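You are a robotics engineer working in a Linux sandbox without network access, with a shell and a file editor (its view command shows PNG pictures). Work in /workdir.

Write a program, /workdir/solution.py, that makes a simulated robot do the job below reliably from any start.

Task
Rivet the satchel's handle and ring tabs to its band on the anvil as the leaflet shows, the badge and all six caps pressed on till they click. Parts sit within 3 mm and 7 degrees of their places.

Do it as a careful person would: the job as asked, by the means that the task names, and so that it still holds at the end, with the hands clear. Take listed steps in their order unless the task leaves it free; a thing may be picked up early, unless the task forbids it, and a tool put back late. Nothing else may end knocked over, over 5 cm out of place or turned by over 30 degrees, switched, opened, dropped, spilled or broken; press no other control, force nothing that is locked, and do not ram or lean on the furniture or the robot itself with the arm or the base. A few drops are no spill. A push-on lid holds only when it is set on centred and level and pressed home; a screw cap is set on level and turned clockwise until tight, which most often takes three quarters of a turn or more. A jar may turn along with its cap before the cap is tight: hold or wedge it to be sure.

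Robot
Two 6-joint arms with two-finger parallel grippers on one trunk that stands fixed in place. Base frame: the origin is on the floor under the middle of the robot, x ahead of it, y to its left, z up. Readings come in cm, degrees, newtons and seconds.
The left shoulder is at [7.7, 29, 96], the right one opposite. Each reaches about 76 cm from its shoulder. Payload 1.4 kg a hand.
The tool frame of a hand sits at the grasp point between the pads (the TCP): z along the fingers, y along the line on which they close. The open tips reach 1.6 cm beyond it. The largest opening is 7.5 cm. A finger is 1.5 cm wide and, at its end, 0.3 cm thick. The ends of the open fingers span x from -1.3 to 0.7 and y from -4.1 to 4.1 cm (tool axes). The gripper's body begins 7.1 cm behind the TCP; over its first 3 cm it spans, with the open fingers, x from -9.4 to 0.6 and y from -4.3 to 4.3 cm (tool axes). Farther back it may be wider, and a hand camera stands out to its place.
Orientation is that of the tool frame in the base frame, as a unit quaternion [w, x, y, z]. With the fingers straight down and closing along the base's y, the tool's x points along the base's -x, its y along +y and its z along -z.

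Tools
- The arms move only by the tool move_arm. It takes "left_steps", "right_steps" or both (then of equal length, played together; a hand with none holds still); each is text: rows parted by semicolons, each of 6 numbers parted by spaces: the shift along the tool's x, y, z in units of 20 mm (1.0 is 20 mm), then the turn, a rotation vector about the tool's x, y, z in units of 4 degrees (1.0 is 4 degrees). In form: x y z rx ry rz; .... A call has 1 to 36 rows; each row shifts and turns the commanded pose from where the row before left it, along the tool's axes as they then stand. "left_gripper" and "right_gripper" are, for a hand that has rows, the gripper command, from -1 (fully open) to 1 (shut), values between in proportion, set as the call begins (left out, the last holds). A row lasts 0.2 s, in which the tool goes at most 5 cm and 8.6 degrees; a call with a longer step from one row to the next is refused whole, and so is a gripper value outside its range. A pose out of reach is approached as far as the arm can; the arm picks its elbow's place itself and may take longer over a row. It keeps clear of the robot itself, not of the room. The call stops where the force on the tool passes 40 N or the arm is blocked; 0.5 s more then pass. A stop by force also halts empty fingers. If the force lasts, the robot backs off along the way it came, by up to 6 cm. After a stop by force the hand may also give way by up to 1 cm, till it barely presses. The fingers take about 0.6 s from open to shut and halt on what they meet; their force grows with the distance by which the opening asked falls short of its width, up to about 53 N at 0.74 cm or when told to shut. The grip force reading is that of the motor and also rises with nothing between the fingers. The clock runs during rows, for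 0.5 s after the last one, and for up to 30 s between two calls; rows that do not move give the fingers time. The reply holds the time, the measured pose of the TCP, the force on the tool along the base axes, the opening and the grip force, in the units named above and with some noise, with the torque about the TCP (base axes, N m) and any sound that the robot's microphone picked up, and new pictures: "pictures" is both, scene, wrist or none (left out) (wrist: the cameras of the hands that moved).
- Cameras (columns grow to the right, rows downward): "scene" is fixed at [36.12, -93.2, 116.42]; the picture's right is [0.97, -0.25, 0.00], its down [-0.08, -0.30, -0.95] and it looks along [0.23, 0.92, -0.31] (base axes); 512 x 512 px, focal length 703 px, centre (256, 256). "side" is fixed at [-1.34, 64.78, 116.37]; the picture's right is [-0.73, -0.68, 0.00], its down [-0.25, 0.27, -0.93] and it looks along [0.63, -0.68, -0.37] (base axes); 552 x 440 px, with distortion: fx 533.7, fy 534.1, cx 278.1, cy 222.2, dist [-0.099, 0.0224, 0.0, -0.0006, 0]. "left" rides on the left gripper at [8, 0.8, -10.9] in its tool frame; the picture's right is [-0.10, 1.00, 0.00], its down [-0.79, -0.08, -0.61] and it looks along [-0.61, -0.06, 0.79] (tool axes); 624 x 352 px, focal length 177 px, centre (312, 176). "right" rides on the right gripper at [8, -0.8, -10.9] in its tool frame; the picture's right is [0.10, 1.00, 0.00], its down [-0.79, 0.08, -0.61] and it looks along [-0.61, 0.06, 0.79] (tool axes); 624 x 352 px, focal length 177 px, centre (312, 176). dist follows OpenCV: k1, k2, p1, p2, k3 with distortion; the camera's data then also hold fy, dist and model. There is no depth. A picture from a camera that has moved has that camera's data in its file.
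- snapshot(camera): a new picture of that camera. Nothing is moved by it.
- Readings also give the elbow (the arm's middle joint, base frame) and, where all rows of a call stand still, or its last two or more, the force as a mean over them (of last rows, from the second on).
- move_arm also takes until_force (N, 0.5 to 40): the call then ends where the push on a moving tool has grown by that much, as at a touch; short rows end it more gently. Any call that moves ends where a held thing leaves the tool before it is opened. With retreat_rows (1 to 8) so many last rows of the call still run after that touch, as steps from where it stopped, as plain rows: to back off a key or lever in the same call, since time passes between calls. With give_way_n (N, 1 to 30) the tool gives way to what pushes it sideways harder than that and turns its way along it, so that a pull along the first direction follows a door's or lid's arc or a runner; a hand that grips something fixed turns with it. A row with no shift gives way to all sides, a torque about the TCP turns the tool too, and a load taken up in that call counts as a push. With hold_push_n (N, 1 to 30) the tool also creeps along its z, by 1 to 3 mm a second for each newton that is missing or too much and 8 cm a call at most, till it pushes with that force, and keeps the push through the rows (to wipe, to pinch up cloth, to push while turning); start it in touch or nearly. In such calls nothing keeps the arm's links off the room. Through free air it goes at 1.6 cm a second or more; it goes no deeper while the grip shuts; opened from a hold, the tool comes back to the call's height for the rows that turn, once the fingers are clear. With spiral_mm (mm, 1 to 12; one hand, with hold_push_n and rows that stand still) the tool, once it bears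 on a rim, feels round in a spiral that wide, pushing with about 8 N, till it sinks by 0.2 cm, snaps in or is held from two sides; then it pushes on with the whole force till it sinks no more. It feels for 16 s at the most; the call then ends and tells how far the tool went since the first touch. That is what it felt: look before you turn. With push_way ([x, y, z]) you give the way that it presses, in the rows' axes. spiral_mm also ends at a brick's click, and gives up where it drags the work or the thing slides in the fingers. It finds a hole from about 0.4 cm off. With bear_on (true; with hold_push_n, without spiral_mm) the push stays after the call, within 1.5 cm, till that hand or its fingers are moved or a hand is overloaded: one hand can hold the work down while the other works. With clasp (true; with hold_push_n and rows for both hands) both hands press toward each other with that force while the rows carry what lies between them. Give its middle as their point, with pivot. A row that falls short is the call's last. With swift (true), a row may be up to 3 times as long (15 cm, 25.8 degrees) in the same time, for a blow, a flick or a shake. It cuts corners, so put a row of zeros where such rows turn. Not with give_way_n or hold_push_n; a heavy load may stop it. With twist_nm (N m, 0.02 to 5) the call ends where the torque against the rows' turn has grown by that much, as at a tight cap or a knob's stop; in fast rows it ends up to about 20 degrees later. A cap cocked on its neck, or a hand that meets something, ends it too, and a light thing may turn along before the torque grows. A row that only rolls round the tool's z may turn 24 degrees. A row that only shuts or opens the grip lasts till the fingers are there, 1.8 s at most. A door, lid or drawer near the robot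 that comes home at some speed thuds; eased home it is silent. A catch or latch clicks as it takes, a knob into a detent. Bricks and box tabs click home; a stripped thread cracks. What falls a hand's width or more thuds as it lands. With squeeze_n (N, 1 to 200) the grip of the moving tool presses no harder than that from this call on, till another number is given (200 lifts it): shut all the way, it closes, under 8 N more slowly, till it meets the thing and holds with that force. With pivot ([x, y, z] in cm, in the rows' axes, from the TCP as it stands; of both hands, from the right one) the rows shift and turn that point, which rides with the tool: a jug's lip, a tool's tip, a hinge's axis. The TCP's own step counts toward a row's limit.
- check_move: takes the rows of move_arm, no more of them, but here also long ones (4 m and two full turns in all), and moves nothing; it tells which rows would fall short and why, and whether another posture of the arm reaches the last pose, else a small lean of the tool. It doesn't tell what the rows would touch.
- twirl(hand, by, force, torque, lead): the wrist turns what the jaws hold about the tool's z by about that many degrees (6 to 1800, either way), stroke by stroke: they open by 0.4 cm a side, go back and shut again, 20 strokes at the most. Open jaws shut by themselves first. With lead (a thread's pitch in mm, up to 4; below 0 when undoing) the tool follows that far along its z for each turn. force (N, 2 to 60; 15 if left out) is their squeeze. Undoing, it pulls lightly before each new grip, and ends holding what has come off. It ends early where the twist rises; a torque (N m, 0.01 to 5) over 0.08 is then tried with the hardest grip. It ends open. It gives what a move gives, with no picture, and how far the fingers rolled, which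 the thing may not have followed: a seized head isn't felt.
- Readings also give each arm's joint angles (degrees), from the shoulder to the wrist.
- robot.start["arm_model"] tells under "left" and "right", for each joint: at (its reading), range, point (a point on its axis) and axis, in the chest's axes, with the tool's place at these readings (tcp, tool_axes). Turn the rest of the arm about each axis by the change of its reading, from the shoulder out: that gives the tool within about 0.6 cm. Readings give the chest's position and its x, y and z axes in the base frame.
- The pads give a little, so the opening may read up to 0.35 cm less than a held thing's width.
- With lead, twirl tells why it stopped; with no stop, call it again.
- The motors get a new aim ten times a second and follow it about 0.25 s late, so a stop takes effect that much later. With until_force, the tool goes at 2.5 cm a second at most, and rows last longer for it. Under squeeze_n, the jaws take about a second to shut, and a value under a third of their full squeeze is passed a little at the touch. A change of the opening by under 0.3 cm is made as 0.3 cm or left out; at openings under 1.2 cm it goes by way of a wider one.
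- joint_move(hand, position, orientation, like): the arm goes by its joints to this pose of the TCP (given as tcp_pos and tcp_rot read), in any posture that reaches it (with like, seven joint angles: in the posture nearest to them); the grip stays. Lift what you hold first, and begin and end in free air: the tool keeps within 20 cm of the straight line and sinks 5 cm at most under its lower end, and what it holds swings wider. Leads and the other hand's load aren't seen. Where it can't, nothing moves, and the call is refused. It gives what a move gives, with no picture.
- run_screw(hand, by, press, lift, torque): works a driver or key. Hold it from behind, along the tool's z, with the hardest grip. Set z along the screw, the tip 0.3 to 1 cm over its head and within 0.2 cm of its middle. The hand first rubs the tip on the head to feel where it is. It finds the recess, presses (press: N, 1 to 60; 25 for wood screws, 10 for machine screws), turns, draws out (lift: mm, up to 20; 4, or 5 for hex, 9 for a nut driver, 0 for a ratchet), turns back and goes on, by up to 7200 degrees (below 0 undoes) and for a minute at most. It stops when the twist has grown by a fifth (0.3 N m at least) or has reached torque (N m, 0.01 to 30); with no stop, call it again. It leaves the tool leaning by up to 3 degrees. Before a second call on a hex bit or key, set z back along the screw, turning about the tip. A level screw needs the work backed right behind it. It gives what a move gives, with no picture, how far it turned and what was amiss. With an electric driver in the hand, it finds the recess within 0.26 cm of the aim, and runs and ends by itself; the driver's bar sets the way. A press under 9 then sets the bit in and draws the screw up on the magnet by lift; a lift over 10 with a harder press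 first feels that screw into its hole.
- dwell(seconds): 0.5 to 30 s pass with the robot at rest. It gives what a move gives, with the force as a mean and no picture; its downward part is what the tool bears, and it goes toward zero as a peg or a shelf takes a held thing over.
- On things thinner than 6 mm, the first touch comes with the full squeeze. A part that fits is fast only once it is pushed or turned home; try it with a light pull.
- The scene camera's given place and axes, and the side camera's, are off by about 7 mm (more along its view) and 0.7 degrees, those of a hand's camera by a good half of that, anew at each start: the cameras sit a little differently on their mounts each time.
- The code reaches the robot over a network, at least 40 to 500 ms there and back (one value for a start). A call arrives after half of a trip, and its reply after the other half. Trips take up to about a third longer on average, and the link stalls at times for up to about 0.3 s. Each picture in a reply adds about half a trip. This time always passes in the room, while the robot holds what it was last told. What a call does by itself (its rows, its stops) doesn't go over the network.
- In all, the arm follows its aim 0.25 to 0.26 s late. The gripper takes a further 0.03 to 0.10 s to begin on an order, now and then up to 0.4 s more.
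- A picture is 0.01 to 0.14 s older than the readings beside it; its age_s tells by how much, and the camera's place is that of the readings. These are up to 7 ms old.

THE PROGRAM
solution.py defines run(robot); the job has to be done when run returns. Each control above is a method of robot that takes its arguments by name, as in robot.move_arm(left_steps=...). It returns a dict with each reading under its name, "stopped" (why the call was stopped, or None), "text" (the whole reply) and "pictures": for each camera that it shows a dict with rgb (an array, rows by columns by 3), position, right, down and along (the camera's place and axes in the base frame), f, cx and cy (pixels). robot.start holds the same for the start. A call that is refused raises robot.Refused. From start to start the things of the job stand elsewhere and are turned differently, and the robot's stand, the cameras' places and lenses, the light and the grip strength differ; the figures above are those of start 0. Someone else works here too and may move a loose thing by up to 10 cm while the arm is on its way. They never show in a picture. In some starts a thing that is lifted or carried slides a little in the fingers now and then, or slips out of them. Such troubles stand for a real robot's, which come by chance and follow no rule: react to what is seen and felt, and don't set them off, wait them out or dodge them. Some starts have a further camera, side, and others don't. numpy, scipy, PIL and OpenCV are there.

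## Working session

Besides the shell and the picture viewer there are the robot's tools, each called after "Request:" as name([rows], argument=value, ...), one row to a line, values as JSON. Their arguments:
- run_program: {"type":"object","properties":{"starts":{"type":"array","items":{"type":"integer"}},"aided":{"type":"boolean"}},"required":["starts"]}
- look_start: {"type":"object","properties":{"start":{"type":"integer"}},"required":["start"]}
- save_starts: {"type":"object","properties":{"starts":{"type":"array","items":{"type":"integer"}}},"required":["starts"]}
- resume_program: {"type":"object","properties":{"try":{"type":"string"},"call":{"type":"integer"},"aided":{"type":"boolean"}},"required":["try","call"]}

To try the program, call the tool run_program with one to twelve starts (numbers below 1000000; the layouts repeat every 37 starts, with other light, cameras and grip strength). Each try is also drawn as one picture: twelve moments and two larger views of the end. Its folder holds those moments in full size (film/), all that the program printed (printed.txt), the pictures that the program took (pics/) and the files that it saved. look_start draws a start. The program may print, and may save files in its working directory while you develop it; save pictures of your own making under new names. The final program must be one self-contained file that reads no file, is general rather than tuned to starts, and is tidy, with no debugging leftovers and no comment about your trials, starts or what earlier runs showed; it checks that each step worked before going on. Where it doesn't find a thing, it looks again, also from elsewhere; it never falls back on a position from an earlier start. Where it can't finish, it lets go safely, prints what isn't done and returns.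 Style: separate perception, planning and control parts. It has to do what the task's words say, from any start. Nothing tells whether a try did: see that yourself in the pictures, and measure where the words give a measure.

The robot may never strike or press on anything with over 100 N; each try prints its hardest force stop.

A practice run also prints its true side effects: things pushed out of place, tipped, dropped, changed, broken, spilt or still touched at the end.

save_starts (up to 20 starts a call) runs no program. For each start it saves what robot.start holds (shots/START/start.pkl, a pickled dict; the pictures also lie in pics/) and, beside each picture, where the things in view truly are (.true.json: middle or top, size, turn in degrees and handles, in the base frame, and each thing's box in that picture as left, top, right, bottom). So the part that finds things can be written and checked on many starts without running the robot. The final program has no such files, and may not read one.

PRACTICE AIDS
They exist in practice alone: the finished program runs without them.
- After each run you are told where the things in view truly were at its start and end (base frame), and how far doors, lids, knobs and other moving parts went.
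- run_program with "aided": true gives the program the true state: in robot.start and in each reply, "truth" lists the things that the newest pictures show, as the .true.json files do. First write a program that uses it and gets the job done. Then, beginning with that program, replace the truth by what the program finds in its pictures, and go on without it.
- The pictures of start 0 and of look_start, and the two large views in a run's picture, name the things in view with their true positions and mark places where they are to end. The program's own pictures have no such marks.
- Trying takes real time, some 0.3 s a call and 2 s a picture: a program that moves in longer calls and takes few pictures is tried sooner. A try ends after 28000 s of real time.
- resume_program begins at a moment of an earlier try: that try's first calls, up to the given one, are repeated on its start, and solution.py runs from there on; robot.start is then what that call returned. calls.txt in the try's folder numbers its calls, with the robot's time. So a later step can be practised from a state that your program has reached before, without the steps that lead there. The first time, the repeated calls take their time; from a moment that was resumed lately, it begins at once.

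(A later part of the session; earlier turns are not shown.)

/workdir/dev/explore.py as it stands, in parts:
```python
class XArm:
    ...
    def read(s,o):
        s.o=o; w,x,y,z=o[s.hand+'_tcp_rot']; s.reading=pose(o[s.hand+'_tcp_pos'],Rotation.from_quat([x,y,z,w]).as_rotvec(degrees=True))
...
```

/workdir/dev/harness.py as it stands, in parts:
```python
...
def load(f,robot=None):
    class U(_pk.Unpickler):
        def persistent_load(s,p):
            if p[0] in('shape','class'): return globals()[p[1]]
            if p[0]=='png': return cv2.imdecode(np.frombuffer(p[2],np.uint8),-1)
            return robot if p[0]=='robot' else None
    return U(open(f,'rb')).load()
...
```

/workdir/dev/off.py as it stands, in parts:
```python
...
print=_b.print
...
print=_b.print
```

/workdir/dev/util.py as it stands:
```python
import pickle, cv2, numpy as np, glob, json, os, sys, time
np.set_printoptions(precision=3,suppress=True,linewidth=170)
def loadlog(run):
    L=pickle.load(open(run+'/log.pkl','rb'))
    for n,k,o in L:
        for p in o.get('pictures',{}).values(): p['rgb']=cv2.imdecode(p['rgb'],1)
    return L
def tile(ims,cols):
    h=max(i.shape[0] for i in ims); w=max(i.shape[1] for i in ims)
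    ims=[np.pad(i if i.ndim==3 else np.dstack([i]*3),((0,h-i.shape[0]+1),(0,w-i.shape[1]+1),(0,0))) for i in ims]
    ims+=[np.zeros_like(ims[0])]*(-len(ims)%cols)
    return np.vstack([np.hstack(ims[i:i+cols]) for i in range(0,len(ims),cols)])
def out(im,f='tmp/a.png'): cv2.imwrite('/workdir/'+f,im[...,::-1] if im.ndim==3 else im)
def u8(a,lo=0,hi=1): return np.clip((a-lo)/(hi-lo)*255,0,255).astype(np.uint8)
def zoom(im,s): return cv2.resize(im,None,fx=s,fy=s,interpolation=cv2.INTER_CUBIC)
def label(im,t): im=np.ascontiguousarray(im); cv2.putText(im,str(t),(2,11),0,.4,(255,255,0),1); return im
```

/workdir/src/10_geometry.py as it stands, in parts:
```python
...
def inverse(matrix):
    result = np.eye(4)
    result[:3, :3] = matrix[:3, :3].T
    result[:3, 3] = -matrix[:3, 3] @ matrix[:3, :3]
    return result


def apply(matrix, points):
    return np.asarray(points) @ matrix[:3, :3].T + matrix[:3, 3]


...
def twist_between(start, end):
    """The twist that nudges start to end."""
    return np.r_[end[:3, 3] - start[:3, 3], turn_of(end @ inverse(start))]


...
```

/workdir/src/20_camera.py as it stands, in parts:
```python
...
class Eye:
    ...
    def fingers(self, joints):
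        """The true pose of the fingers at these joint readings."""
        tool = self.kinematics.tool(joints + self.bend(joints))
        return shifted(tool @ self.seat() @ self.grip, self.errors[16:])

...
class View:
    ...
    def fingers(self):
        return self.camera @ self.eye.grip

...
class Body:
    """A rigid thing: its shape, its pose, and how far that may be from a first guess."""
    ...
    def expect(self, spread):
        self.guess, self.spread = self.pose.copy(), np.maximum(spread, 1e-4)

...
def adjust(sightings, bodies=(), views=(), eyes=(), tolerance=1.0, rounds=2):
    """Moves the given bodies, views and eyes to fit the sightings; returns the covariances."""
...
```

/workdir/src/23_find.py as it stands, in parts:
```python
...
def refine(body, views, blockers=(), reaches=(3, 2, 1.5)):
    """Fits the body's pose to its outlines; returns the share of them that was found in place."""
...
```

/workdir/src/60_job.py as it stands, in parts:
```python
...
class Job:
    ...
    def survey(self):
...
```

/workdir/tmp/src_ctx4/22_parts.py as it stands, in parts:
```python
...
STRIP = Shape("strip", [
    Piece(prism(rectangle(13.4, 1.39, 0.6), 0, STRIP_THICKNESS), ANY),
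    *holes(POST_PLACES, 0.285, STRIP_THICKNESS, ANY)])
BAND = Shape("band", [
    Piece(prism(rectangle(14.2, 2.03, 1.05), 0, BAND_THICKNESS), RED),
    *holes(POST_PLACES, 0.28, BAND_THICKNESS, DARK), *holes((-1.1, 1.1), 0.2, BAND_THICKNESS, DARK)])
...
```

View /workdir/runs/036_start5/film.png

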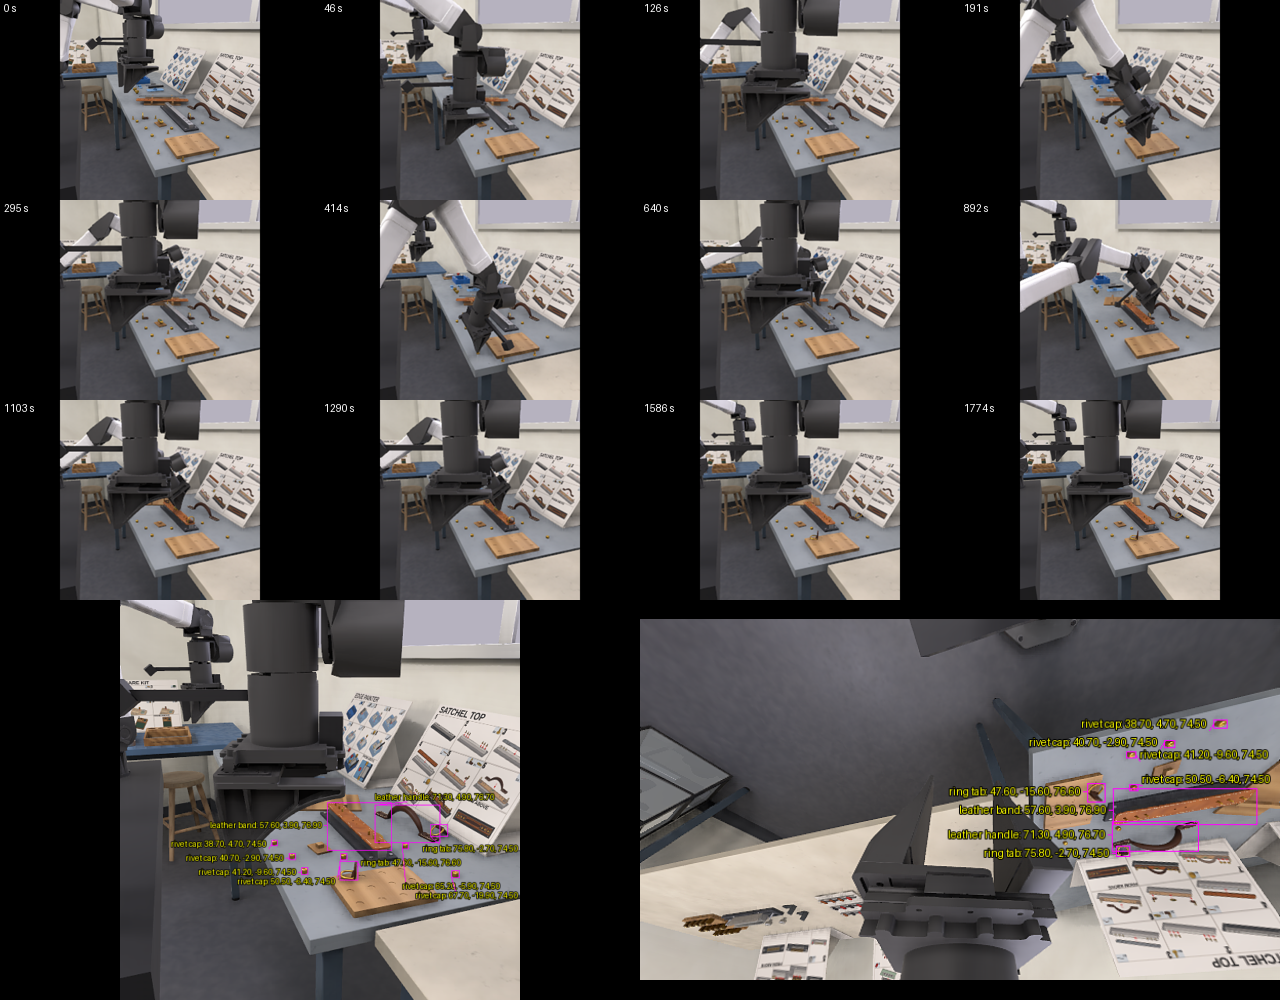

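```bash
cd /workdir && head -3 runs/036_start5/calls.txt | cut -c1-250; awk '/RESULT badge/{n++} n>=1 && n<3' runs/036_start5/dev.txt | cut -c1-260 | grep -v "gold\|in hand" | head -70
```

```text
1 3.7 s move_arm
2 7.2 s move_arm
3 11.0 s move_arm
 RESULT badge at 0.0 cm from  q 0.99 [-0.44  0.16  0.34 -0.03 -0.06 -0.51] None call 409
RELAY badge [56.1  3.9 77.4]->[40.8  1.9 74. ] left cost 9.3 tilt 35->35 az -1->-105 at [ 0.  -0.3  0.5] tilt 0 -> 0
 seen q 0.94 [-0.01 -0.04  0.   -0.   -0.   -0.69] qx 0.94 qy 0.94 None
 at grasp q 0.97 err [ 0.06 -0.09  0.08  0.01 -0.05 -0.07] [0.2  0.04 0.51]
 shut w 3.83 of 3.92 []
RELAY badge [40.7  1.8 74. ]->[44.8  7.9 74. ] left cost 4.2 tilt 5->5 az -15->30 at [0.3 0.  0.1] tilt 0 -> 0
 seen q 1.00 [ 0.24 -0.08  0.   -0.   -0.    0.29] qx 1.00 qy 1.00 None
 at grasp q 1.00 err [ 0.04 -0.06  0.1   0.11 -0.06  0.27] [-0.03  0.5   1.  ]
 shut w 1.69 of 1.76 []
PLAN badge at 0.0 cm from  badge [44.8  8.  74. ]->[56.8  3.9 77.1] left cost 30.0 tilt 35->35 az -60->-0 at [ 0.  -0.3  0.5]
 seen q 1.00 [ 0.01 -0.7   0.   -0.   -0.    0.33] qx 1.00 qy 1.00 None
 at grasp q 1.00 err [ 0.04 -0.06  0.08  0.04  0.14 -0.24] [-0.67  0.86  2.81]
 shut w 3.85 of 3.92 []
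   dab [-0.08  0.05 -0.15] [-1.61  0.87  1.43] heard: thud
   ray shift [-0.21  0.01  0.09]
   levelled None
   dab [-0.31  0.13  0.6  -0.31  0.12  0.63] [-1.2 -0.3  0.6] stopped in row 4 (left hand): the force on the tool passed its limit at 40 N (the readings are from after the stop); the commanded pose is now the measured one
   dab [ 0.19 -0.14 -0.08  0.19 -0.14 -0.09] [-0.35 -0.27  2.51]
   dab [ 0.19 -0.05 -0.09  0.2  -0.05 -0.09] [-0.16  0.62  1.85]
   dab [ 0.09 -0.04 -0.08  0.09 -0.04 -0.08] [ 0.81 -0.39  2.38]
   dab [ 1.07 -0.16  1.26  1.06 -0.16  1.25] [-2.49  0.95  3.94] stopped in row 13 (left hand): the force on the tool passed its limit at 40 N (the readings are from after the stop); the commanded pose is now the measured one
   dab [-0.15  0.29 -0.03 -0.15  0.29 -0.03] [ 0.92 -0.32  4.59]
   dab [-0.32  0.23 -0.13 -0.32  0.23 -0.12] [-0.43  0.76  3.94]
   dab [-0.39  0.32 -0.14 -0.38  0.32 -0.14] [-1.56  0.86  4.43]
   dab [-0.23 -0.04 -0.17] [-1.32  0.47  2.53]
   ray shift [-0.2   0.02  0.1 ]
   levelled None
   dab [ 0.02 -0.07  0.01  0.02 -0.07  0.01] [-1.21  0.55  2.11]
   dab [ 0.38 -0.    0.    0.38 -0.    0.01] [ 0.24 -0.23  2.37]
   dab [0.08 0.17 0.01 0.08 0.17 0.01] [-0.35 -0.23  3.35]
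   dab [-0.03 -0.05  0.02 -0.03 -0.05  0.01] [ 0.02 -0.3   2.84]
  DABS badge left 12
 RESULT badge at 0.0 cm from  q 0.99 [-0.23 -0.02  0.34  0.18 -0.01 -0.33] None call 495
RELAY badge [56.4  3.9 77.4]->[40.8  1.9 74. ] left cost 9.3 tilt 35->35 az -0->-105 at [ 0.  -0.3  0.5] tilt 0 -> 0
 seen q 0.94 [-0.01 -0.    0.   -0.   -0.   -0.37] qx 0.94 qy 0.94 None
 at grasp q 0.95 err [-0.1  -0.1   0.03 -0.01  0.38 -0.16] [-0.96  0.4  -0.02]
 shut w 3.83 of 3.92 []
RELAY badge [40.9  1.8 74. ]->[44.8  7.9 74. ] left cost 4.2 tilt 10->10 az -15->0 at [0.3 0.  0.2] tilt 0 -> 0
 seen q 1.00 [ 0.17 -0.07  0.   -0.   -0.    0.59] qx 1.00 qy 1.00 None
 at grasp q 1.00 err [ 0.1  -0.01  0.15 -0.36 -0.18 -0.02] [ 0.82 -0.59  4.36]
 shut w 1.69 of 1.76 []
PLAN badge at 0.0 cm from  badge [44.9  7.9 74. ]->[56.8  3.9 77.1] left cost 30.0 tilt 35->35 az -90->-0 at [ 0.  -0.3  0.5]
 seen q 0.97 [-0.3  -0.49  0.   -0.    0.    1.17] qx 0.97 qy 0.97 None
 at grasp q 0.92 err [-0.12  0.05  0.09  0.01  0.38 -0.06] [-1.25  1.1   4.13]
 shut w 3.83 of 3.92 []
   dab [-0.07  0.02 -0.22] [ 0.04 -0.39  2.69]
   ray shift [-0.37  0.02  0.17]
   levelled None
   dab [ 0.18 -0.04 -0.02  0.18 -0.04 -0.01] [-1.65  0.46  1.56]
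   dab [ 0.13 -0.03  0.02  0.12 -0.03  0.02] [-0.89  0.95  1.84]
   dab [0.08 0.01 0.01 0.08 0.01 0.01] [-0.97  0.48  2.07]
   dab [ 0.08 -0.02 -0.01  0.08 -0.02 -0.01] [-0.81  0.59  1.47]
   dab [ 0.07  0.09 -0.01  0.07  0.09 -0.01] [-0.36  0.34  2.05]
   dab [ 0.13  0.03 -0.02  0.12  0.03 -0.02] [-1.01  0.43  2.05]
   dab [0.07 0.01 0.01 0.07 0.01 0.  ] [-0.72  0.38  2.02]
   dab [ 0.09  0.11  0.    0.09  0.11 -0.  ] [-1.25  0.64  1.44]
  DABS badge left 8
```

```bash
cd /workdir && cat > tmp/t7.py <<'E'
exec(open('/workdir/dev/off.py').read())
S=load('/workdir/runs/036_start5/end.pkl'); V=S['V']; sc=S['job'].scene
idx=[i for i,v in enumerate(V) if 3.7<v.opening<3.95 and v.fingers[0,3]>53 and abs(v.fingers[1,3]-4)<1]; print([(i,V[i].fingers[:3,3].round(1)) for i in idx])
out(tile([label(zoom(V[i].raw[100:230,160:470],1.6),i) for i in idx],3))
E
python3 tmp/t7.py; ls runs/036_start5/film
```

```text
[(103, array([56.1,  3.3, 81.8])), (104, array([56.2,  4. , 79.6])), (105, array([56.1,  4.1, 78.9])), (111, array([55.4,  3.7, 79. ])), (122, array([56. ,  3.9, 81.7])), (123, array([56.2,  3.7, 79.7])), (124, array([56.2,  3.8, 78.9])), (125, array([56.1,  3.9, 78.9])), (126, array([56.4,  3.7, 78.9])), (132, array([55.7,  3.8, 79.1])), (143, array([56.3,  3.7, 81.7])), (144, array([56.3,  4. , 79.8])), (145, array([56.4,  4. , 78.9]))]
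00_0s.png
01_46s.png
02_126s.png
03_191s.png
04_295s.png
05_414s.png
06_640s.png
07_892s.png
08_1103s.png
09_1290s.png
10_1586s.png
11_1774s.png
```

View /workdir/tmp/a.png

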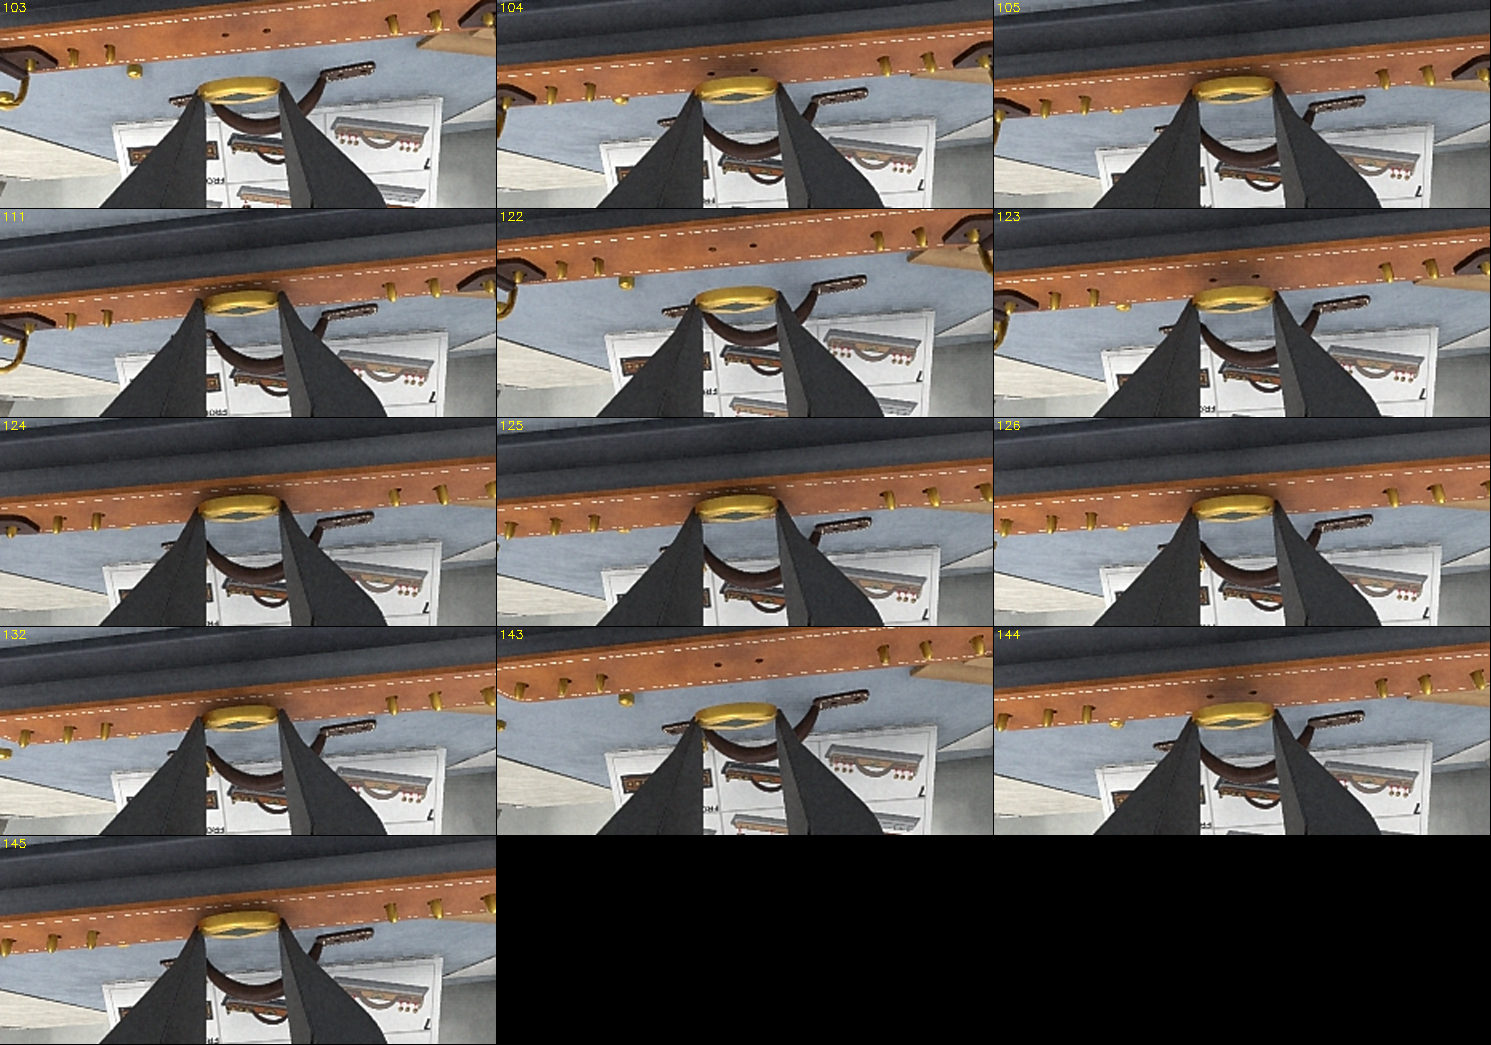

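```bash
cd /workdir && ls tmp/*.png | head -40; cat > tmp/t7.py <<'E'
exec(open('/workdir/dev/off.py').read())
im=cv2.imread('/workdir/runs/036_start5/film/00_0s.png'); print(im.shape)
for k in range(37):
    f=glob.glob('/workdir/shots/%d/pics/000_side.png'%k)
    if f: print(k,end=' ')
E
python3 tmp/t7.py; grep -n "BADGE" dev/x*.py dev/xlib.py | cut -c1-260 | head
```

```text
tmp/a.png
tmp/b.png
tmp/m0.png
tmp/m1.png
tmp/m2.png
tmp/m3.png
(400, 640, 3)
0 1 2 3 4 5 6 7 8 9 10 11 12 13 14 15 16 17 18 19 20 21 22 23 24 25 26 27 28 29 30 31 32 33 34 35 36 dev/x1.py:17:    for sh,n in((BLOCK,1),(BAND,1),(HANDLE,1),(TAB,2),(BADGE,1)):
dev/x4.py:7:        b=[b for b in sc.loose if b.shape is BADGE][0]
dev/xlib.py:58:    sc=H.scene; b=[b for b in sc.loose if b.shape is BADGE][0]; band=[b for b in sc.placed if b.shape is BAND][0]
dev/xlib.py:58:    sc=H.scene; b=[b for b in sc.loose if b.shape is BADGE][0]; band=[b for b in sc.placed if b.shape is BAND][0]
```

```bash
cd /workdir && sed -n 56,72p dev/xlib.py | cut -c1-330; cat > tmp/t7.py <<'E'
exec(open('/workdir/dev/off.py').read())
S=load('/workdir/runs/036_start5/survey.pkl'); V=S['V']
S4=load('/workdir/runs/036_start4/end.pkl'); v=S4['V'][64]
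im=v.raw[40:300,400:624]
out(np.ascontiguousarray(np.rot90(zoom(S4['V'][74].raw[150:352,220:480],4),2)))
E
python3 tmp/t7.py; grep -l "badge" runs/*/printed.txt runs/*/dev.txt 2>/dev/null | tail -8
```

```text
    a.press(T,p,0); a.play([],rest=1,look=True); print('   relaxed',(a.fingers@b.pose)[:3,3]-goal[:3,3],a.force,TR(a,name,goal[:3,3])); H.check_hold(H.see())
def badge(H):
    sc=H.scene; b=[b for b in sc.loose if b.shape is BADGE][0]; band=[b for b in sc.placed if b.shape is BAND][0]
    t=plan(H,b,[sc.on_anvil(0,.45,y) for y in (0,180)]); H.pick(b,t); H.check_hold(H.visit(H.carrying(shifted(t.goal,3*Z))))
    flip=pose((0,0,.3),(180*(band.pose[:3,0]@t.goal[:3,0]<0))*Z); goal=lambda:band.pose@flip
    H.come_down(lambda:shifted(goal(),.3*Z),.4)
    for off in (.4*X,0*X,0*X,0*X,0*X,0*X,0*X): H.touch(shifted(goal(),.3*Z+off),np.outer([-1.1,1.1],X))
    press_test(H,b,goal(),'badge'); H.let_go(); sc.loose.remove(b); sc.placed.append(b); verify(H,b,goal())
def cap(H,i,n=8):
    sc=H.scene; g=sc.on_anvil(POST_PLACES[i],.8); b=min([b for b in sc.loose if b.shape is CAP],key=lambda b:norm(b.place-g[:3,3]))
    t=plan(H,b,[sc.on_anvil(POST_PLACES[i],.8,y) for y in range(0,360,15)]); H.pick(b,t); H.check_hold(H.visit(H.carrying(shifted(t.goal,3*Z))))
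    goal=lambda:over_posts(sc,t.goal,[i]); side=.4*X
    H.come_down(lambda:shifted(goal(),.55*Z+side),.4); H.touch(shifted(goal(),.55*Z+side),look=True); H.check_hold(H.see()); H.trust_level(goal()[2,3]+.55)
    for k in range(n):
        e=H.touch(shifted(goal(),.55*Z),sink=.15)
        if k>3 and e[0,2]<-.1: break
    press_test(H,b,goal(),'cap'); H.let_go(); sc.loose.remove(b); sc.placed.append(b); verify(H,b,goal())
runs/027_start4/dev.txt
runs/028_start4/dev.txt
runs/029_start4/dev.txt
runs/032_start4/dev.txt
runs/035_start4/dev.txt
runs/036_start3/dev.txt
runs/036_start4/dev.txt
runs/036_start5/dev.txt
```

View /workdir/tmp/b.png

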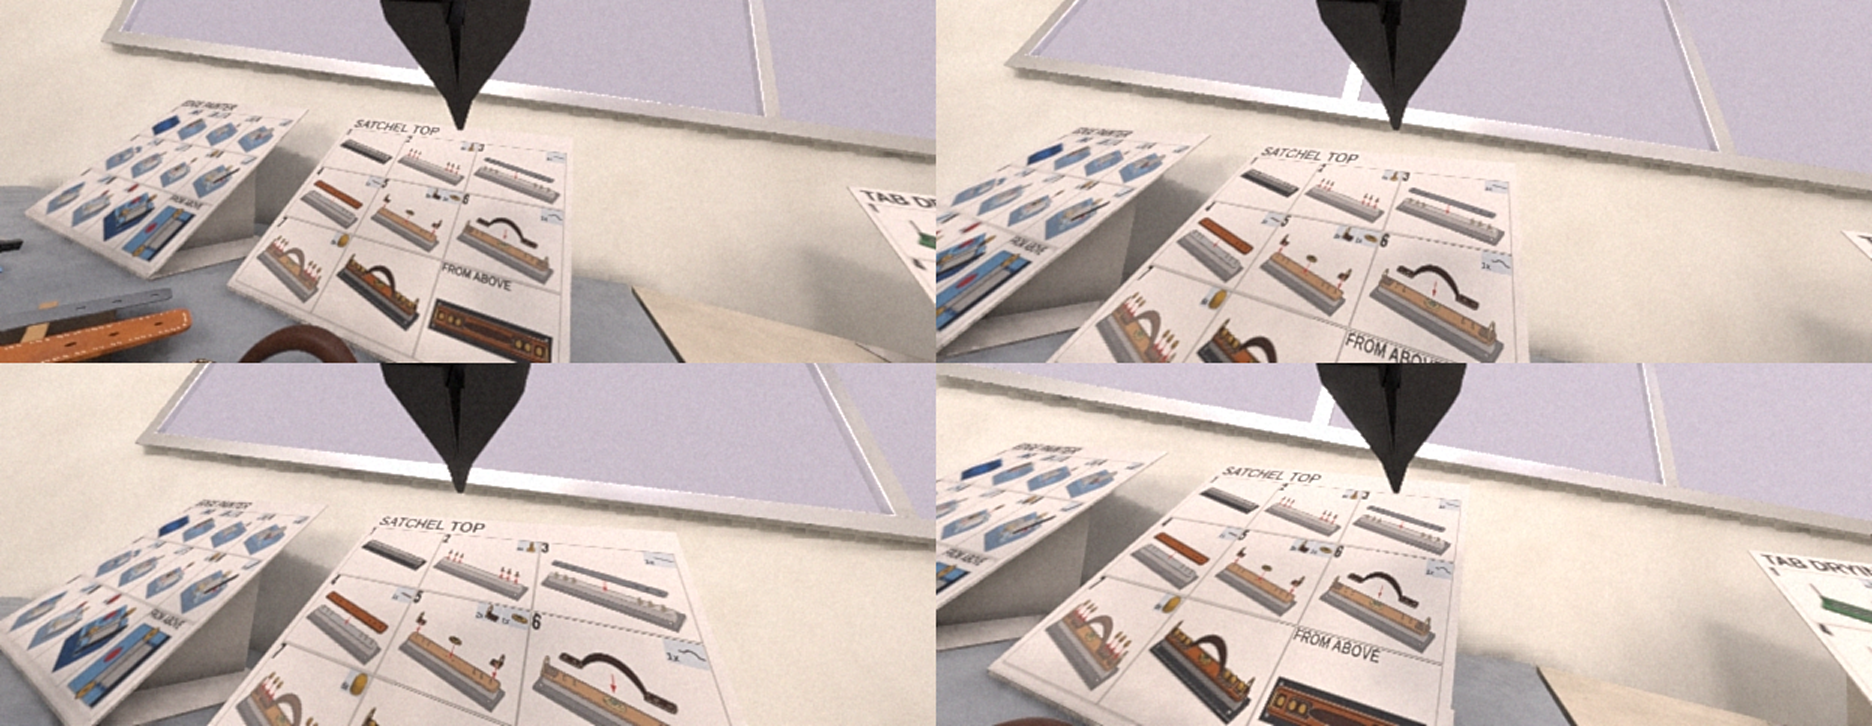

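```bash
cd /workdir && for r in 027 028 029 032; do echo == $r; grep -i -A32 "plan.*badge\|badge.*plan" runs/${r}_start4/dev.txt | cut -c1-210 | head -34; done
```

```text
== 027
PLAN badge [ 39.91 -10.97  75.37] right cost 5.4 tilt 15 az -263 ->-270 [0.34 0.   0.06]
 at grasp q 1.00 0.97 [-0.09  0.21 -0.01 -0.   -0.    0.23] err [ 0.01  0.08  0.07 -0.11  0.2   0.14]
 shut w 1.68 vs plan [ 0.02  0.    0.05 -0.13 -0.03  0.03] []
  in hand q 0.97 [-0.08  0.01  0.03  0.04  0.57  0.03] w 1.68
  in hand q 0.91 [ 0.07  0.   -0.02 -0.07 -0.55 -0.13] w 1.68
  in hand q 1.00 [-0.01  0.01 -0.03  0.07 -0.46  0.15] w 1.68
   touch [ 0.04  0.02 -0.14  0.04  0.02 -0.14] [-0.02 -0.01  2.32] []
   touch [-0.01 -0.17 -0.14 -0.   -0.17 -0.15] [-1.31 -0.81  1.65] []
   touch [ 0.12 -0.06 -0.12  0.13 -0.06 -0.13] [-0.67 -0.52  1.74] []
   touch [ 0.06 -0.09 -0.16  0.06 -0.09 -0.17] [0.73 0.22 2.74] []
   touch [ 0.18 -0.02 -0.15  0.18 -0.02 -0.16] [-1.16 -0.47  1.38] []
   touch [ 0.19  0.03 -0.16  0.19  0.03 -0.16] [-0.66 -0.69  1.83] []
   touch [ 0.    0.02 -0.14  0.    0.02 -0.14] [-0.07 -0.02  1.71] []
   press 4 [ 0.01 -0.01  0.13] [-0.16  0.02 -0.16] [0.12 0.29 4.2 ] []
   press 7 [-0.01 -0.03  0.09] [-0.16  0.18 -0.14] [0.19 0.23 7.09] []
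   press 10 [-0.09  0.04  0.06] [-0.16 -0.   -0.  ] [-0.95 -0.72  8.66] []
   press 14 [-0.06 -0.09 -0.01] [-0.16  0.02 -0.16] [-0.4  -0.15 13.25] []
   press 18 [-0.1  -0.09 -0.06] [-0.25  0.42 -0.11] [-0.52 -0.4  15.82] []
   press 22 [-0.15 -0.11 -0.19] [-0.32  0.34 -0.12] [-0.53  0.52 18.96] []
   press 26 [-0.23 -0.18 -0.32] [-0.41  0.58 -0.09] [ 0.34  0.09 22.97] []
   press 30 [-0.35 -0.25 -0.45] [-0.57  0.89 -0.05] [ 0.4   0.26 25.51] []
   press 34 [-0.55 -0.39 -0.94] [-0.74  1.55 -0.12] [ 0.14  0.34 28.56] []
   relaxed [0.06 0.04 0.07] [ 0.32 -0.29  0.27] ([47.6, -6.3, 77.4], -90.0, 1)
  in hand q 0.97 [-0.06  0.   -0.09  0.04 -0.82  0.13] w 1.68
 RESULT badge q 0.73 [ 0.32 -0.11  0.21  0.91 -9.01 -0.77] ([47.6, -6.3, 77.4], -90.0, 0) [([47.4, 6.1, 77.2], 0), ([47.4, 1.5, 77.2], 0), ([39.8, 4.3, 74.4], 105)] call 404
PLAN handle [ 59.93 -12.76  73.97] right cost 1.4 tilt 27 az 83 ->84 [ 0.22 -0.34  3.66]
 at grasp q 0.99 0.97 [ 0.12 -0.18  0.04 -0.   -0.    0.44] err [ 0.03 -0.03 -0.08 -0.16 -0.04  0.08]
 shut w 1.59 vs plan [-0.31  0.   -0.16  0.01 -0.15  0.03] []
  in hand q 0.45 [ 0.1   0.04 -0.07  1.59  0.25  0.09] w 1.59
  in hand q 0.47 [ 0.1   0.02  0.08  0.08 -0.4   0.63] w 1.59
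  in hand q 0.45 [-0.02  0.02  0.14 -0.04 -1.28  0.67] w 1.59
   touch [ 0.41  0.35 -0.18  0.3   0.35 -0.  ] [-0.3   0.06  1.14] []
   touch [ 0.46  0.29 -0.21  0.41  0.29 -0.01] [-0.03 -0.02  0.8 ] []
== 028
NO PLAN badge [ 39.8  -10.73  75.38]
saved state.pkl call 320
== 029
PLAN badge [ 39.8  -10.73  75.38] right cost 0.9 tilt 15 az -264 ->-270 [0.34 0.   0.2 ]
 at grasp q 1.00 0.97 [ 0.02 -0.   -0.01 -0.   -0.    1.25] err [ 0.05 -0.05 -0.04 -0.2   0.07  0.13]
 shut w 1.68 vs plan [-0.17 -0.   -0.11  0.39  0.08  0.1 ] []
  in hand q 0.93 [-0.1   0.01  0.01 -0.03  0.6  -0.1 ] w 1.68
  in hand q 0.86 [ 0.09 -0.01 -0.04 -0.13 -0.76 -0.24] w 1.68
  in hand q 1.00 [-0.01  0.03 -0.05  0.09 -0.34  0.21] w 1.68
   touch [ 0.09 -0.13 -0.07] [0.85 0.25 3.28] []
  in hand q 0.93 [ 0.03 -0.   -0.02 -0.01 -0.38 -0.02] w 1.68
   ray shift [ 0.   -0.03  0.03]
[47.39 -6.14 76.96] [47.86 -6.24 77.26] ([48.0, -6.3, 77.4], -90.0, 0) ([47.4, -6.1, 76.8], -90.0, 0)
   touch [ 0.14 -0.03 -0.03  0.13 -0.03 -0.02] [-0.16 -0.66  2.38] []
[47.52 -6.18 77.24] ([47.8, -6.4, 77.4], -90.0, 0)
   touch [-0.04 -0.1  -0.01 -0.04 -0.1  -0.01] [1.12 0.47 3.18] []
   touch [ 0.05 -0.07 -0.    0.06 -0.07 -0.01] [0.39 0.08 2.02] []
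   touch [ 0.1   0.   -0.03  0.1   0.   -0.03] [-1.85 -1.34  2.  ] []
[47.49 -6.14 77.23] ([47.7, -6.3, 77.4], -90.0, 0)
   touch [ 0.05 -0.04 -0.01  0.05 -0.04 -0.01] [-0.12  0.21  2.61] []
   touch [ 0.02  0.02 -0.03  0.02  0.02 -0.03] [-0.81  0.13  1.91] []
   touch [-0.03  0.02 -0.02 -0.03  0.02 -0.02] [0.06 0.12 1.94] []
[47.35 -6.13 77.24] ([47.6, -6.3, 77.4], -90.0, 0)
   touch [ 0.01  0.06 -0.02  0.01  0.06 -0.02] [0.11 0.02 1.75] []
   touch [-0.06 -0.06 -0.04 -0.06 -0.06 -0.04] [1.14 0.7  3.35] []
   touch [ 0.06  0.   -0.05  0.07  0.   -0.06] [-0.29 -0.25  2.76] []
[47.45 -6.14 77.21] ([47.6, -6.3, 77.4], -90.0, 0)
   touch [-0.01  0.01 -0.02 -0.01  0.01 -0.02] [-0.87 -0.65  1.58] []
   press 10 [-0.05 -0.02  0.16] [ 0.01 -0.14 -0.18] [ 0.52  0.53 10.34] [] ([47.6, -6.3, 77.4], -90.0, 1)
   press 18 [-0.12 -0.07  0.07] [-0.    0.18 -0.14] [ 0.58  0.39 17.47] [] ([47.6, -6.3, 77.4], -90.0, 0)
   press 26 [-0.3  -0.1  -0.13] [-0.17  0.66 -0.07] [-0.14  0.06 23.34] [] ([47.6, -6.3, 77.4], -90.0, 0)
   press 32 [-0.48 -0.25 -0.52] [-0.5   1.15 -0.17] [ 0.47  0.62 28.42] [] ([47.6, -6.3, 77.4], -90.0, 1)
   press 37 [-0.07  0.08  0.3 ] [ 0.01  0.02 -0.16] [-0.75 -0.44 31.23] ['stops so far: 1', 'stopped in row 6 (right hand): the arm was blocked (hand on something outside); the commanded pose is now the measure
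   relaxed [-0.06  0.07  0.29] [-0.38 -0.3   0.57] ([47.6, -6.3, 77.4], -90.0, 1)
  in hand q 1.00 [-0.01 -0.01 -0.04 -0.02 -0.32  0.02] w 1.68
 RESULT badge q 0.75 [-0.23 -0.17  0.36  1.48 16.27 -3.41] ([47.3, -6.4, 77.4], -93.0, 0) [([47.4, 6.1, 77.2], 0), ([47.4, 1.5, 77.2], 0), ([39.8, 4.3, 74.4], 105)] call 354
== 032
PLAN badge [ 39.8  -10.73  75.38] right cost 0.8 tilt 15 az -264 ->-270 [0.34 0.   0.2 ]
 at grasp q 1.00 1.00 [ 0.02 -0.04 -0.    0.    0.    1.38] err [-0.1  -0.04 -0.1  -0.21  0.43 -0.18]
 shut w 1.68 vs plan [-0.12 -0.   -0.1   0.37 -0.19  0.01] []
  in hand q 1.00 [-0.06  0.   -0.02 -0.01 -0.02 -0.03] w 1.68
  in hand q 1.00 [-0.01 -0.    0.   -0.02 -0.   -0.04] w 1.68
  in hand q 1.00 [-0.    0.    0.   -0.02 -0.   -0.04] w 1.68
   touch [-0.18 -0.07 -0.15] [0.28 0.38 3.82] []
  in hand q 1.00 [-0.    0.    0.   -0.01 -0.04 -0.02] w 1.68
   ray shift [ 0.01 -0.13  0.12]
[47.38 -6.16 76.96] [47.63 -6.38 77.26] ([47.7, -6.3, 77.4], -90.0, 0) ([47.4, -6.1, 76.7], -90.0, 0)
   touch [ 0.02 -0.3   0.03  0.03 -0.3   0.03] [-0.88 -0.3   2.39] []
[ 0.03 -0.3   0.33] [ 0.07 -0.29  0.34] ([47.5, -6.4, 77.4], -90.0, 0) [47.4, -6.1, 76.7]
   touch [ 0.09 -0.15  0.03  0.1  -0.15  0.03] [-0.77 -0.75  1.59] []
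[ 0.08 -0.13  0.33] [ 0.09 -0.14  0.32] ([47.5, -6.3, 77.4], -90.0, 0) [47.4, -6.1, 76.7]
   touch [ 0.16 -0.05  0.01  0.17 -0.05  0.01] [0.98 0.21 3.45] []
[ 0.17 -0.09  0.31] [ 0.15 -0.06  0.32] ([47.6, -6.2, 77.4], -90.0, 0) [47.4, -6.1, 76.7]
   touch [-0.01 -0.05 -0.02 -0.   -0.05 -0.03] [-1.78 -0.82  1.69] []
[ 0.02 -0.02  0.28] [-0.    0.01  0.26] ([47.4, -6.1, 77.3], -90.0, 0) [47.4, -6.2, 76.8]
   touch [-0.01  0.   -0.04 -0.01  0.   -0.04] [1.15 0.57 2.52] []
[-0.06 -0.01  0.26] [-0.06  0.04  0.25] ([47.4, -6.1, 77.3], -90.0, 0) [47.4, -6.2, 76.8]
   touch [-0.03  0.04 -0.05 -0.03  0.04 -0.06] [1.11 1.03 2.33] []
[0.02 0.01 0.25] [ 0.01 -0.04  0.24] ([47.5, -6.2, 77.3], -90.0, 0) [47.5, -6.2, 76.8]
   touch [-0.05 -0.06 -0.03 -0.04 -0.06 -0.04] [-1.31 -0.57  2.35] []
[-0.06 -0.01  0.26] [-0.03  0.04  0.26] ([47.4, -6.1, 77.3], -90.0, 0) [47.4, -6.1, 76.8]
   touch [ 0.01  0.05 -0.04  0.02  0.05 -0.04] [-1.13 -0.24  1.61] []
[-0.02 -0.01  0.26] [-0.02  0.01  0.27] ([47.4, -6.2, 77.3], -90.0, 0) [47.4, -6.2, 76.8]
   touch [ 0.02  0.04 -0.03  0.02  0.04 -0.03] [0.14 0.17 1.2 ] []
[0.08 0.06 0.27] [0.06 0.03 0.27] ([47.5, -6.1, 77.3], -90.0, 0) [47.5, -6.1, 76.8]
   touch [-0.03 -0.06 -0.03 -0.02 -0.06 -0.04] [-0.02  0.    1.94] []
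[-0.09 -0.03  0.27] [-0.09 -0.04  0.27] ([47.3, -6.2, 77.3], -90.0, 0) [47.4, -6.2, 76.8]
   touch [ 0.04  0.11 -0.02  0.04  0.11 -0.03] [-0.13  0.09  2.7 ] []
[0.07 0.04 0.28] [0.08 0.03 0.24] ([47.5, -6.1, 77.3], -90.0, 0) [47.5, -6.1, 76.8]
   touch [ 0.   -0.05 -0.05  0.   -0.05 -0.05] [-0.38 -0.25  0.97] []
```

```bash
cd /workdir && cat > tmp/t7.py <<'E'
exec(open('/workdir/dev/off.py').read())
S=load('/workdir/runs/036_start4/end.pkl'); job=S['job']; V=S['V']; sc=job.scene
S1=load('/workdir/runs/036_start4/survey.pkl'); s0=[b for b in S1['sc'].loose if b.shape is STRIP][0]
def test(V,s0,i0,idx):
    b=Body(s0.shape,s0.pose,(1,1,0,0,0,4)); refine(b,V[i0-2:i0+1],(),(6,4,3,2,1.5))
    H=inverse(V[i0].fingers)@b.pose; b.holder=V[i0].eye
    for i in idx:
        for spread in ((0.1,0.03,0.08,0.5,0.7,0.5),(0.5,0.03,0.5,0.5,5,0.5)):
            b.pose=H.copy(); b.expect(spread); q=refine(b,[V[i]],(),(5,4,3,2,1.5,1.5))
            C=adjust(b.sightings,[b],rounds=1)[b]; W=V[i].fingers@b.pose
            print(i,'q %.2f'%q,twist_between(H,b.pose),'sd',np.sqrt(np.diag(C))[[0,2,4]],'z %.2f'%W[2,3],'ends',apply(W,[[-12,0,0],[12,0,0]])[:,2]-W[2,3])
test(V,s0,62,(62,63,64,65))
S=load('/workdir/runs/036_start5/end.pkl'); V=S['V']; S1=load('/workdir/runs/036_start5/survey.pkl')
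print([(i,round(v.opening,1)) for i,v in enumerate(V) if 2.6<v.opening<4.0][:9])
for sh,w in ((STRIP,2.7),(BAND,3.9)):
    idx=[i for i,v in enumerate(V[:80]) if abs(v.opening-w)<.15]; test(V,[b for b in S1['sc'].loose if b.shape is sh][0],idx[0],idx)
E
python3 tmp/t7.py; sed -n '/PLAN strip/,/RESULT band/p' runs/036_start5/dev.txt | cut -c1-150
```

```text
62 q 0.96 [ 0.04 -0.03  0.    0.04  0.29  0.02] sd [0.01 0.01 0.06] z 75.98 ends [ 0.06 -0.06]
62 q 0.96 [ 0.04 -0.03  0.    0.04  0.29  0.03] sd [0.01 0.01 0.06] z 75.98 ends [ 0.06 -0.06]
63 q 0.80 [-0.02  0.   -0.14  0.36  0.95 -0.32] sd [0.01 0.01 0.06] z 79.53 ends [ 0.37 -0.37]
63 q 0.80 [-0.02 -0.   -0.14  0.35  0.95 -0.29] sd [0.01 0.01 0.06] z 79.53 ends [ 0.37 -0.37]
64 q 0.81 [-0.09  0.02 -0.13  0.18  0.97 -0.27] sd [0.01 0.01 0.06] z 78.60 ends [-0.02  0.02]
64 q 0.81 [-0.09  0.01 -0.14  0.12  0.94 -0.23] sd [0.01 0.01 0.06] z 78.61 ends [-0.03  0.03]
65 q 0.81 [ 0.06 -0.   -0.04  0.03  1.61 -0.08] sd [0.01 0.01 0.07] z 78.26 ends [ 0.16 -0.16]
65 q 0.81 [ 0.06 -0.   -0.04  0.01  1.63 -0.07] sd [0.01 0.01 0.07] z 78.26 ends [ 0.17 -0.17]
[(56, 2.7), (57, 2.7), (58, 2.7), (64, 3.9), (65, 3.9), (66, 3.9), (67, 3.9), (84, 3.0), (85, 3.0)]
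56 q 0.90 [ 0.    0.01  0.    0.06  0.05 -0.12] sd [0.01 0.01 0.04] z 76.00 ends [ 0.01 -0.01]
56 q 0.90 [ 0.01  0.01  0.    0.06  0.06 -0.11] sd [0.01 0.01 0.05] z 75.99 ends [ 0.01 -0.01]
57 q 0.90 [-0.01  0.01 -0.02  0.03 -0.05 -0.06] sd [0.01 0.01 0.05] z 79.17 ends [ 0.08 -0.08]
57 q 0.90 [-0.01  0.01 -0.02  0.03 -0.05 -0.06] sd [0.01 0.01 0.05] z 79.17 ends [ 0.08 -0.08]
58 q 0.86 [-0.01  0.02 -0.01 -0.09  0.02  0.  ] sd [0.01 0.01 0.05] z 78.55 ends [ 0.01 -0.01]
58 q 0.86 [-0.01  0.02 -0.01 -0.1   0.02  0.  ] sd [0.01 0.01 0.05] z 78.55 ends [ 0.01 -0.01]
64 q 0.83 [-0.03  0.01 -0.04 -0.34 -0.19  0.07] sd [0.01 0.01 0.04] z 76.05 ends [-0.04  0.04]
64 q 0.82 [-0.03  0.01 -0.04 -0.34 -0.2   0.07] sd [0.01 0.01 0.04] z 76.05 ends [-0.04  0.04]
65 q 0.89 [-0.04 -0.   -0.02 -0.07 -0.24 -0.22] sd [0.01 0.01 0.04] z 79.57 ends [ 0.06 -0.06]
65 q 0.89 [-0.04 -0.   -0.02 -0.07 -0.25 -0.22] sd [0.01 0.01 0.04] z 79.57 ends [ 0.06 -0.06]
66 q 0.88 [-0.03 -0.   -0.02 -0.03 -0.22 -0.23] sd [0.01 0.01 0.04] z 78.50 ends [-0.  0.]
66 q 0.87 [-0.03 -0.   -0.02 -0.04 -0.23 -0.23] sd [0.01 0.01 0.04] z 78.50 ends [-0.  0.]
67 q 0.89 [-0.03  0.   -0.02 -0.02 -0.11 -0.26] sd [0.01 0.01 0.04] z 78.49 ends [ 0.03 -0.03]
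67 q 0.89 [-0.03  0.   -0.02 -0.03 -0.11 -0.26] sd [0.01 0.01 0.04] z 78.49 ends [ 0.03 -0.03]
PLAN strip at 0.0 cm from  strip [59.1 29.7 76. ]->[56.8  3.9 76.6] left cost 4.9 tilt 45->45 az -21->-90 at [-2.8  0.   0. ]
 seen q 0.79 [0.21 0.24 0.02 0.   0.   0.91] qx 0.32 qy 0.85 T [59.6, 30.1, 76.1] y-20 t0
 at grasp q 0.70 err [-0.02 -0.04  0.04  0.01  0.02  0.1 ] [-0.6   0.47  0.71]
 shut w 2.73 of 2.78 []
  in hand q 0.53 [ 0.04  0.   -0.   -0.05  0.1  -0.01] w 2.73 T-est [0.42 0.1  0.03] t0/0
  in hand q 0.53 [ 0.08 -0.   -0.1   0.03 -0.08 -0.03] w 2.73 T-est [ 0.68  0.21 -0.04] t1/0
  in hand q 0.52 [ 0.04  0.01 -0.02  0.13  0.04 -0.15] w 2.73 T-est [ 0.71  0.15 -0.01] t0/0
   dab [-0.09 -0.07 -0.54 -0.16 -0.07 -0.49] [ 2.11 -0.2  -1.46]
  DABS strip left 1
 RESULT strip at 0.0 cm from  q 0.90 [ 0.08 -0.13  0.06  0.02  1.39  0.28] T [57.5, 4.1, 76.7] y-90 t0 call 224
STEP DONE the strip at 0.0 cm from the anvil's middle call 224 real 465
PLAN band at 0.0 cm from t band [56.9 23.8 76. ]->[56.8  3.9 76.8] left cost 4.4 tilt 45->45 az -20->-90 at [-2.8  0.   0. ]
 seen q 0.85 [-0.4   0.04  0.03  0.    0.    0.41] qx 1.00 qy 0.90 T [57.4, 23.8, 76.2] y-20 t0
 at grasp q 0.85 err [-0.05 -0.03 -0.07  0.21  0.08  0.  ] [-0.4   0.23 -0.02]
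 shut w 3.89 of 4.06 []
  in hand q 0.85 [-0.03  0.04 -0.02 -0.26 -0.16  0.11] w 3.89 T-est [ 0.87 -0.13  0.01] t0/0
  in hand q 0.89 [-0.01  0.01  0.02  0.16 -0.08 -0.32] w 3.89 T-est [ 0.63  0.   -0.02] t1/0
  in hand q 0.87 [ 0.    0.01 -0.    0.03  0.01 -0.04] w 3.89 T-est [ 0.57 -0.01 -0.05] t0/0
   dab [ 0.17 -0.12  0.04  0.07 -0.12  0.09] [-0.05  0.1   1.08]
   dab [ 0.06 -0.19 -0.01  0.14 -0.19  0.17] [-1.42  0.03  0.73]
   dab [-0.03 -0.11  0.02  0.02 -0.11  0.18] [0.73 0.21 1.52]
   dab [-0.02 -0.2   0.02 -0.03 -0.2   0.18] [ 0.51 -0.12  0.78]
   dab [-0.08 -0.11  0.02 -0.07 -0.11  0.18] [ 2.05 -0.67  0.91]
   dab [ 0.02 -0.14  0.04 -0.01 -0.14  0.2 ] [ 1.79 -0.28  1.58]
   dab [-0.1  -0.2   0.02 -0.12 -0.2   0.15] [ 1.89 -0.34  1.53]
   dab [-0.07 -0.05  0.02 -0.04 -0.05  0.15] [1.6  0.05 1.15]
  in hand q 0.89 [-0.    0.01 -0.    0.01  0.11 -0.05] w 3.89 T-est [ 0.62 -0.02 -0.04] t1/0
   dab [ 0.26 -0.1   0.05  0.3  -0.1   0.2 ] [ 0.04 -0.29  0.27]
   dab [ 0.02  0.01 -0.47  0.06  0.01 -0.36] [ 1.42 -0.12 -0.15]
  DABS band left 10
 RESULT band at 0.0 cm from t q 0.88 [-0.15 -0.11  0.07  0.09  0.04 -0.33] T [57.5, 3.9, 76.9] y-90 t0 call 264
```

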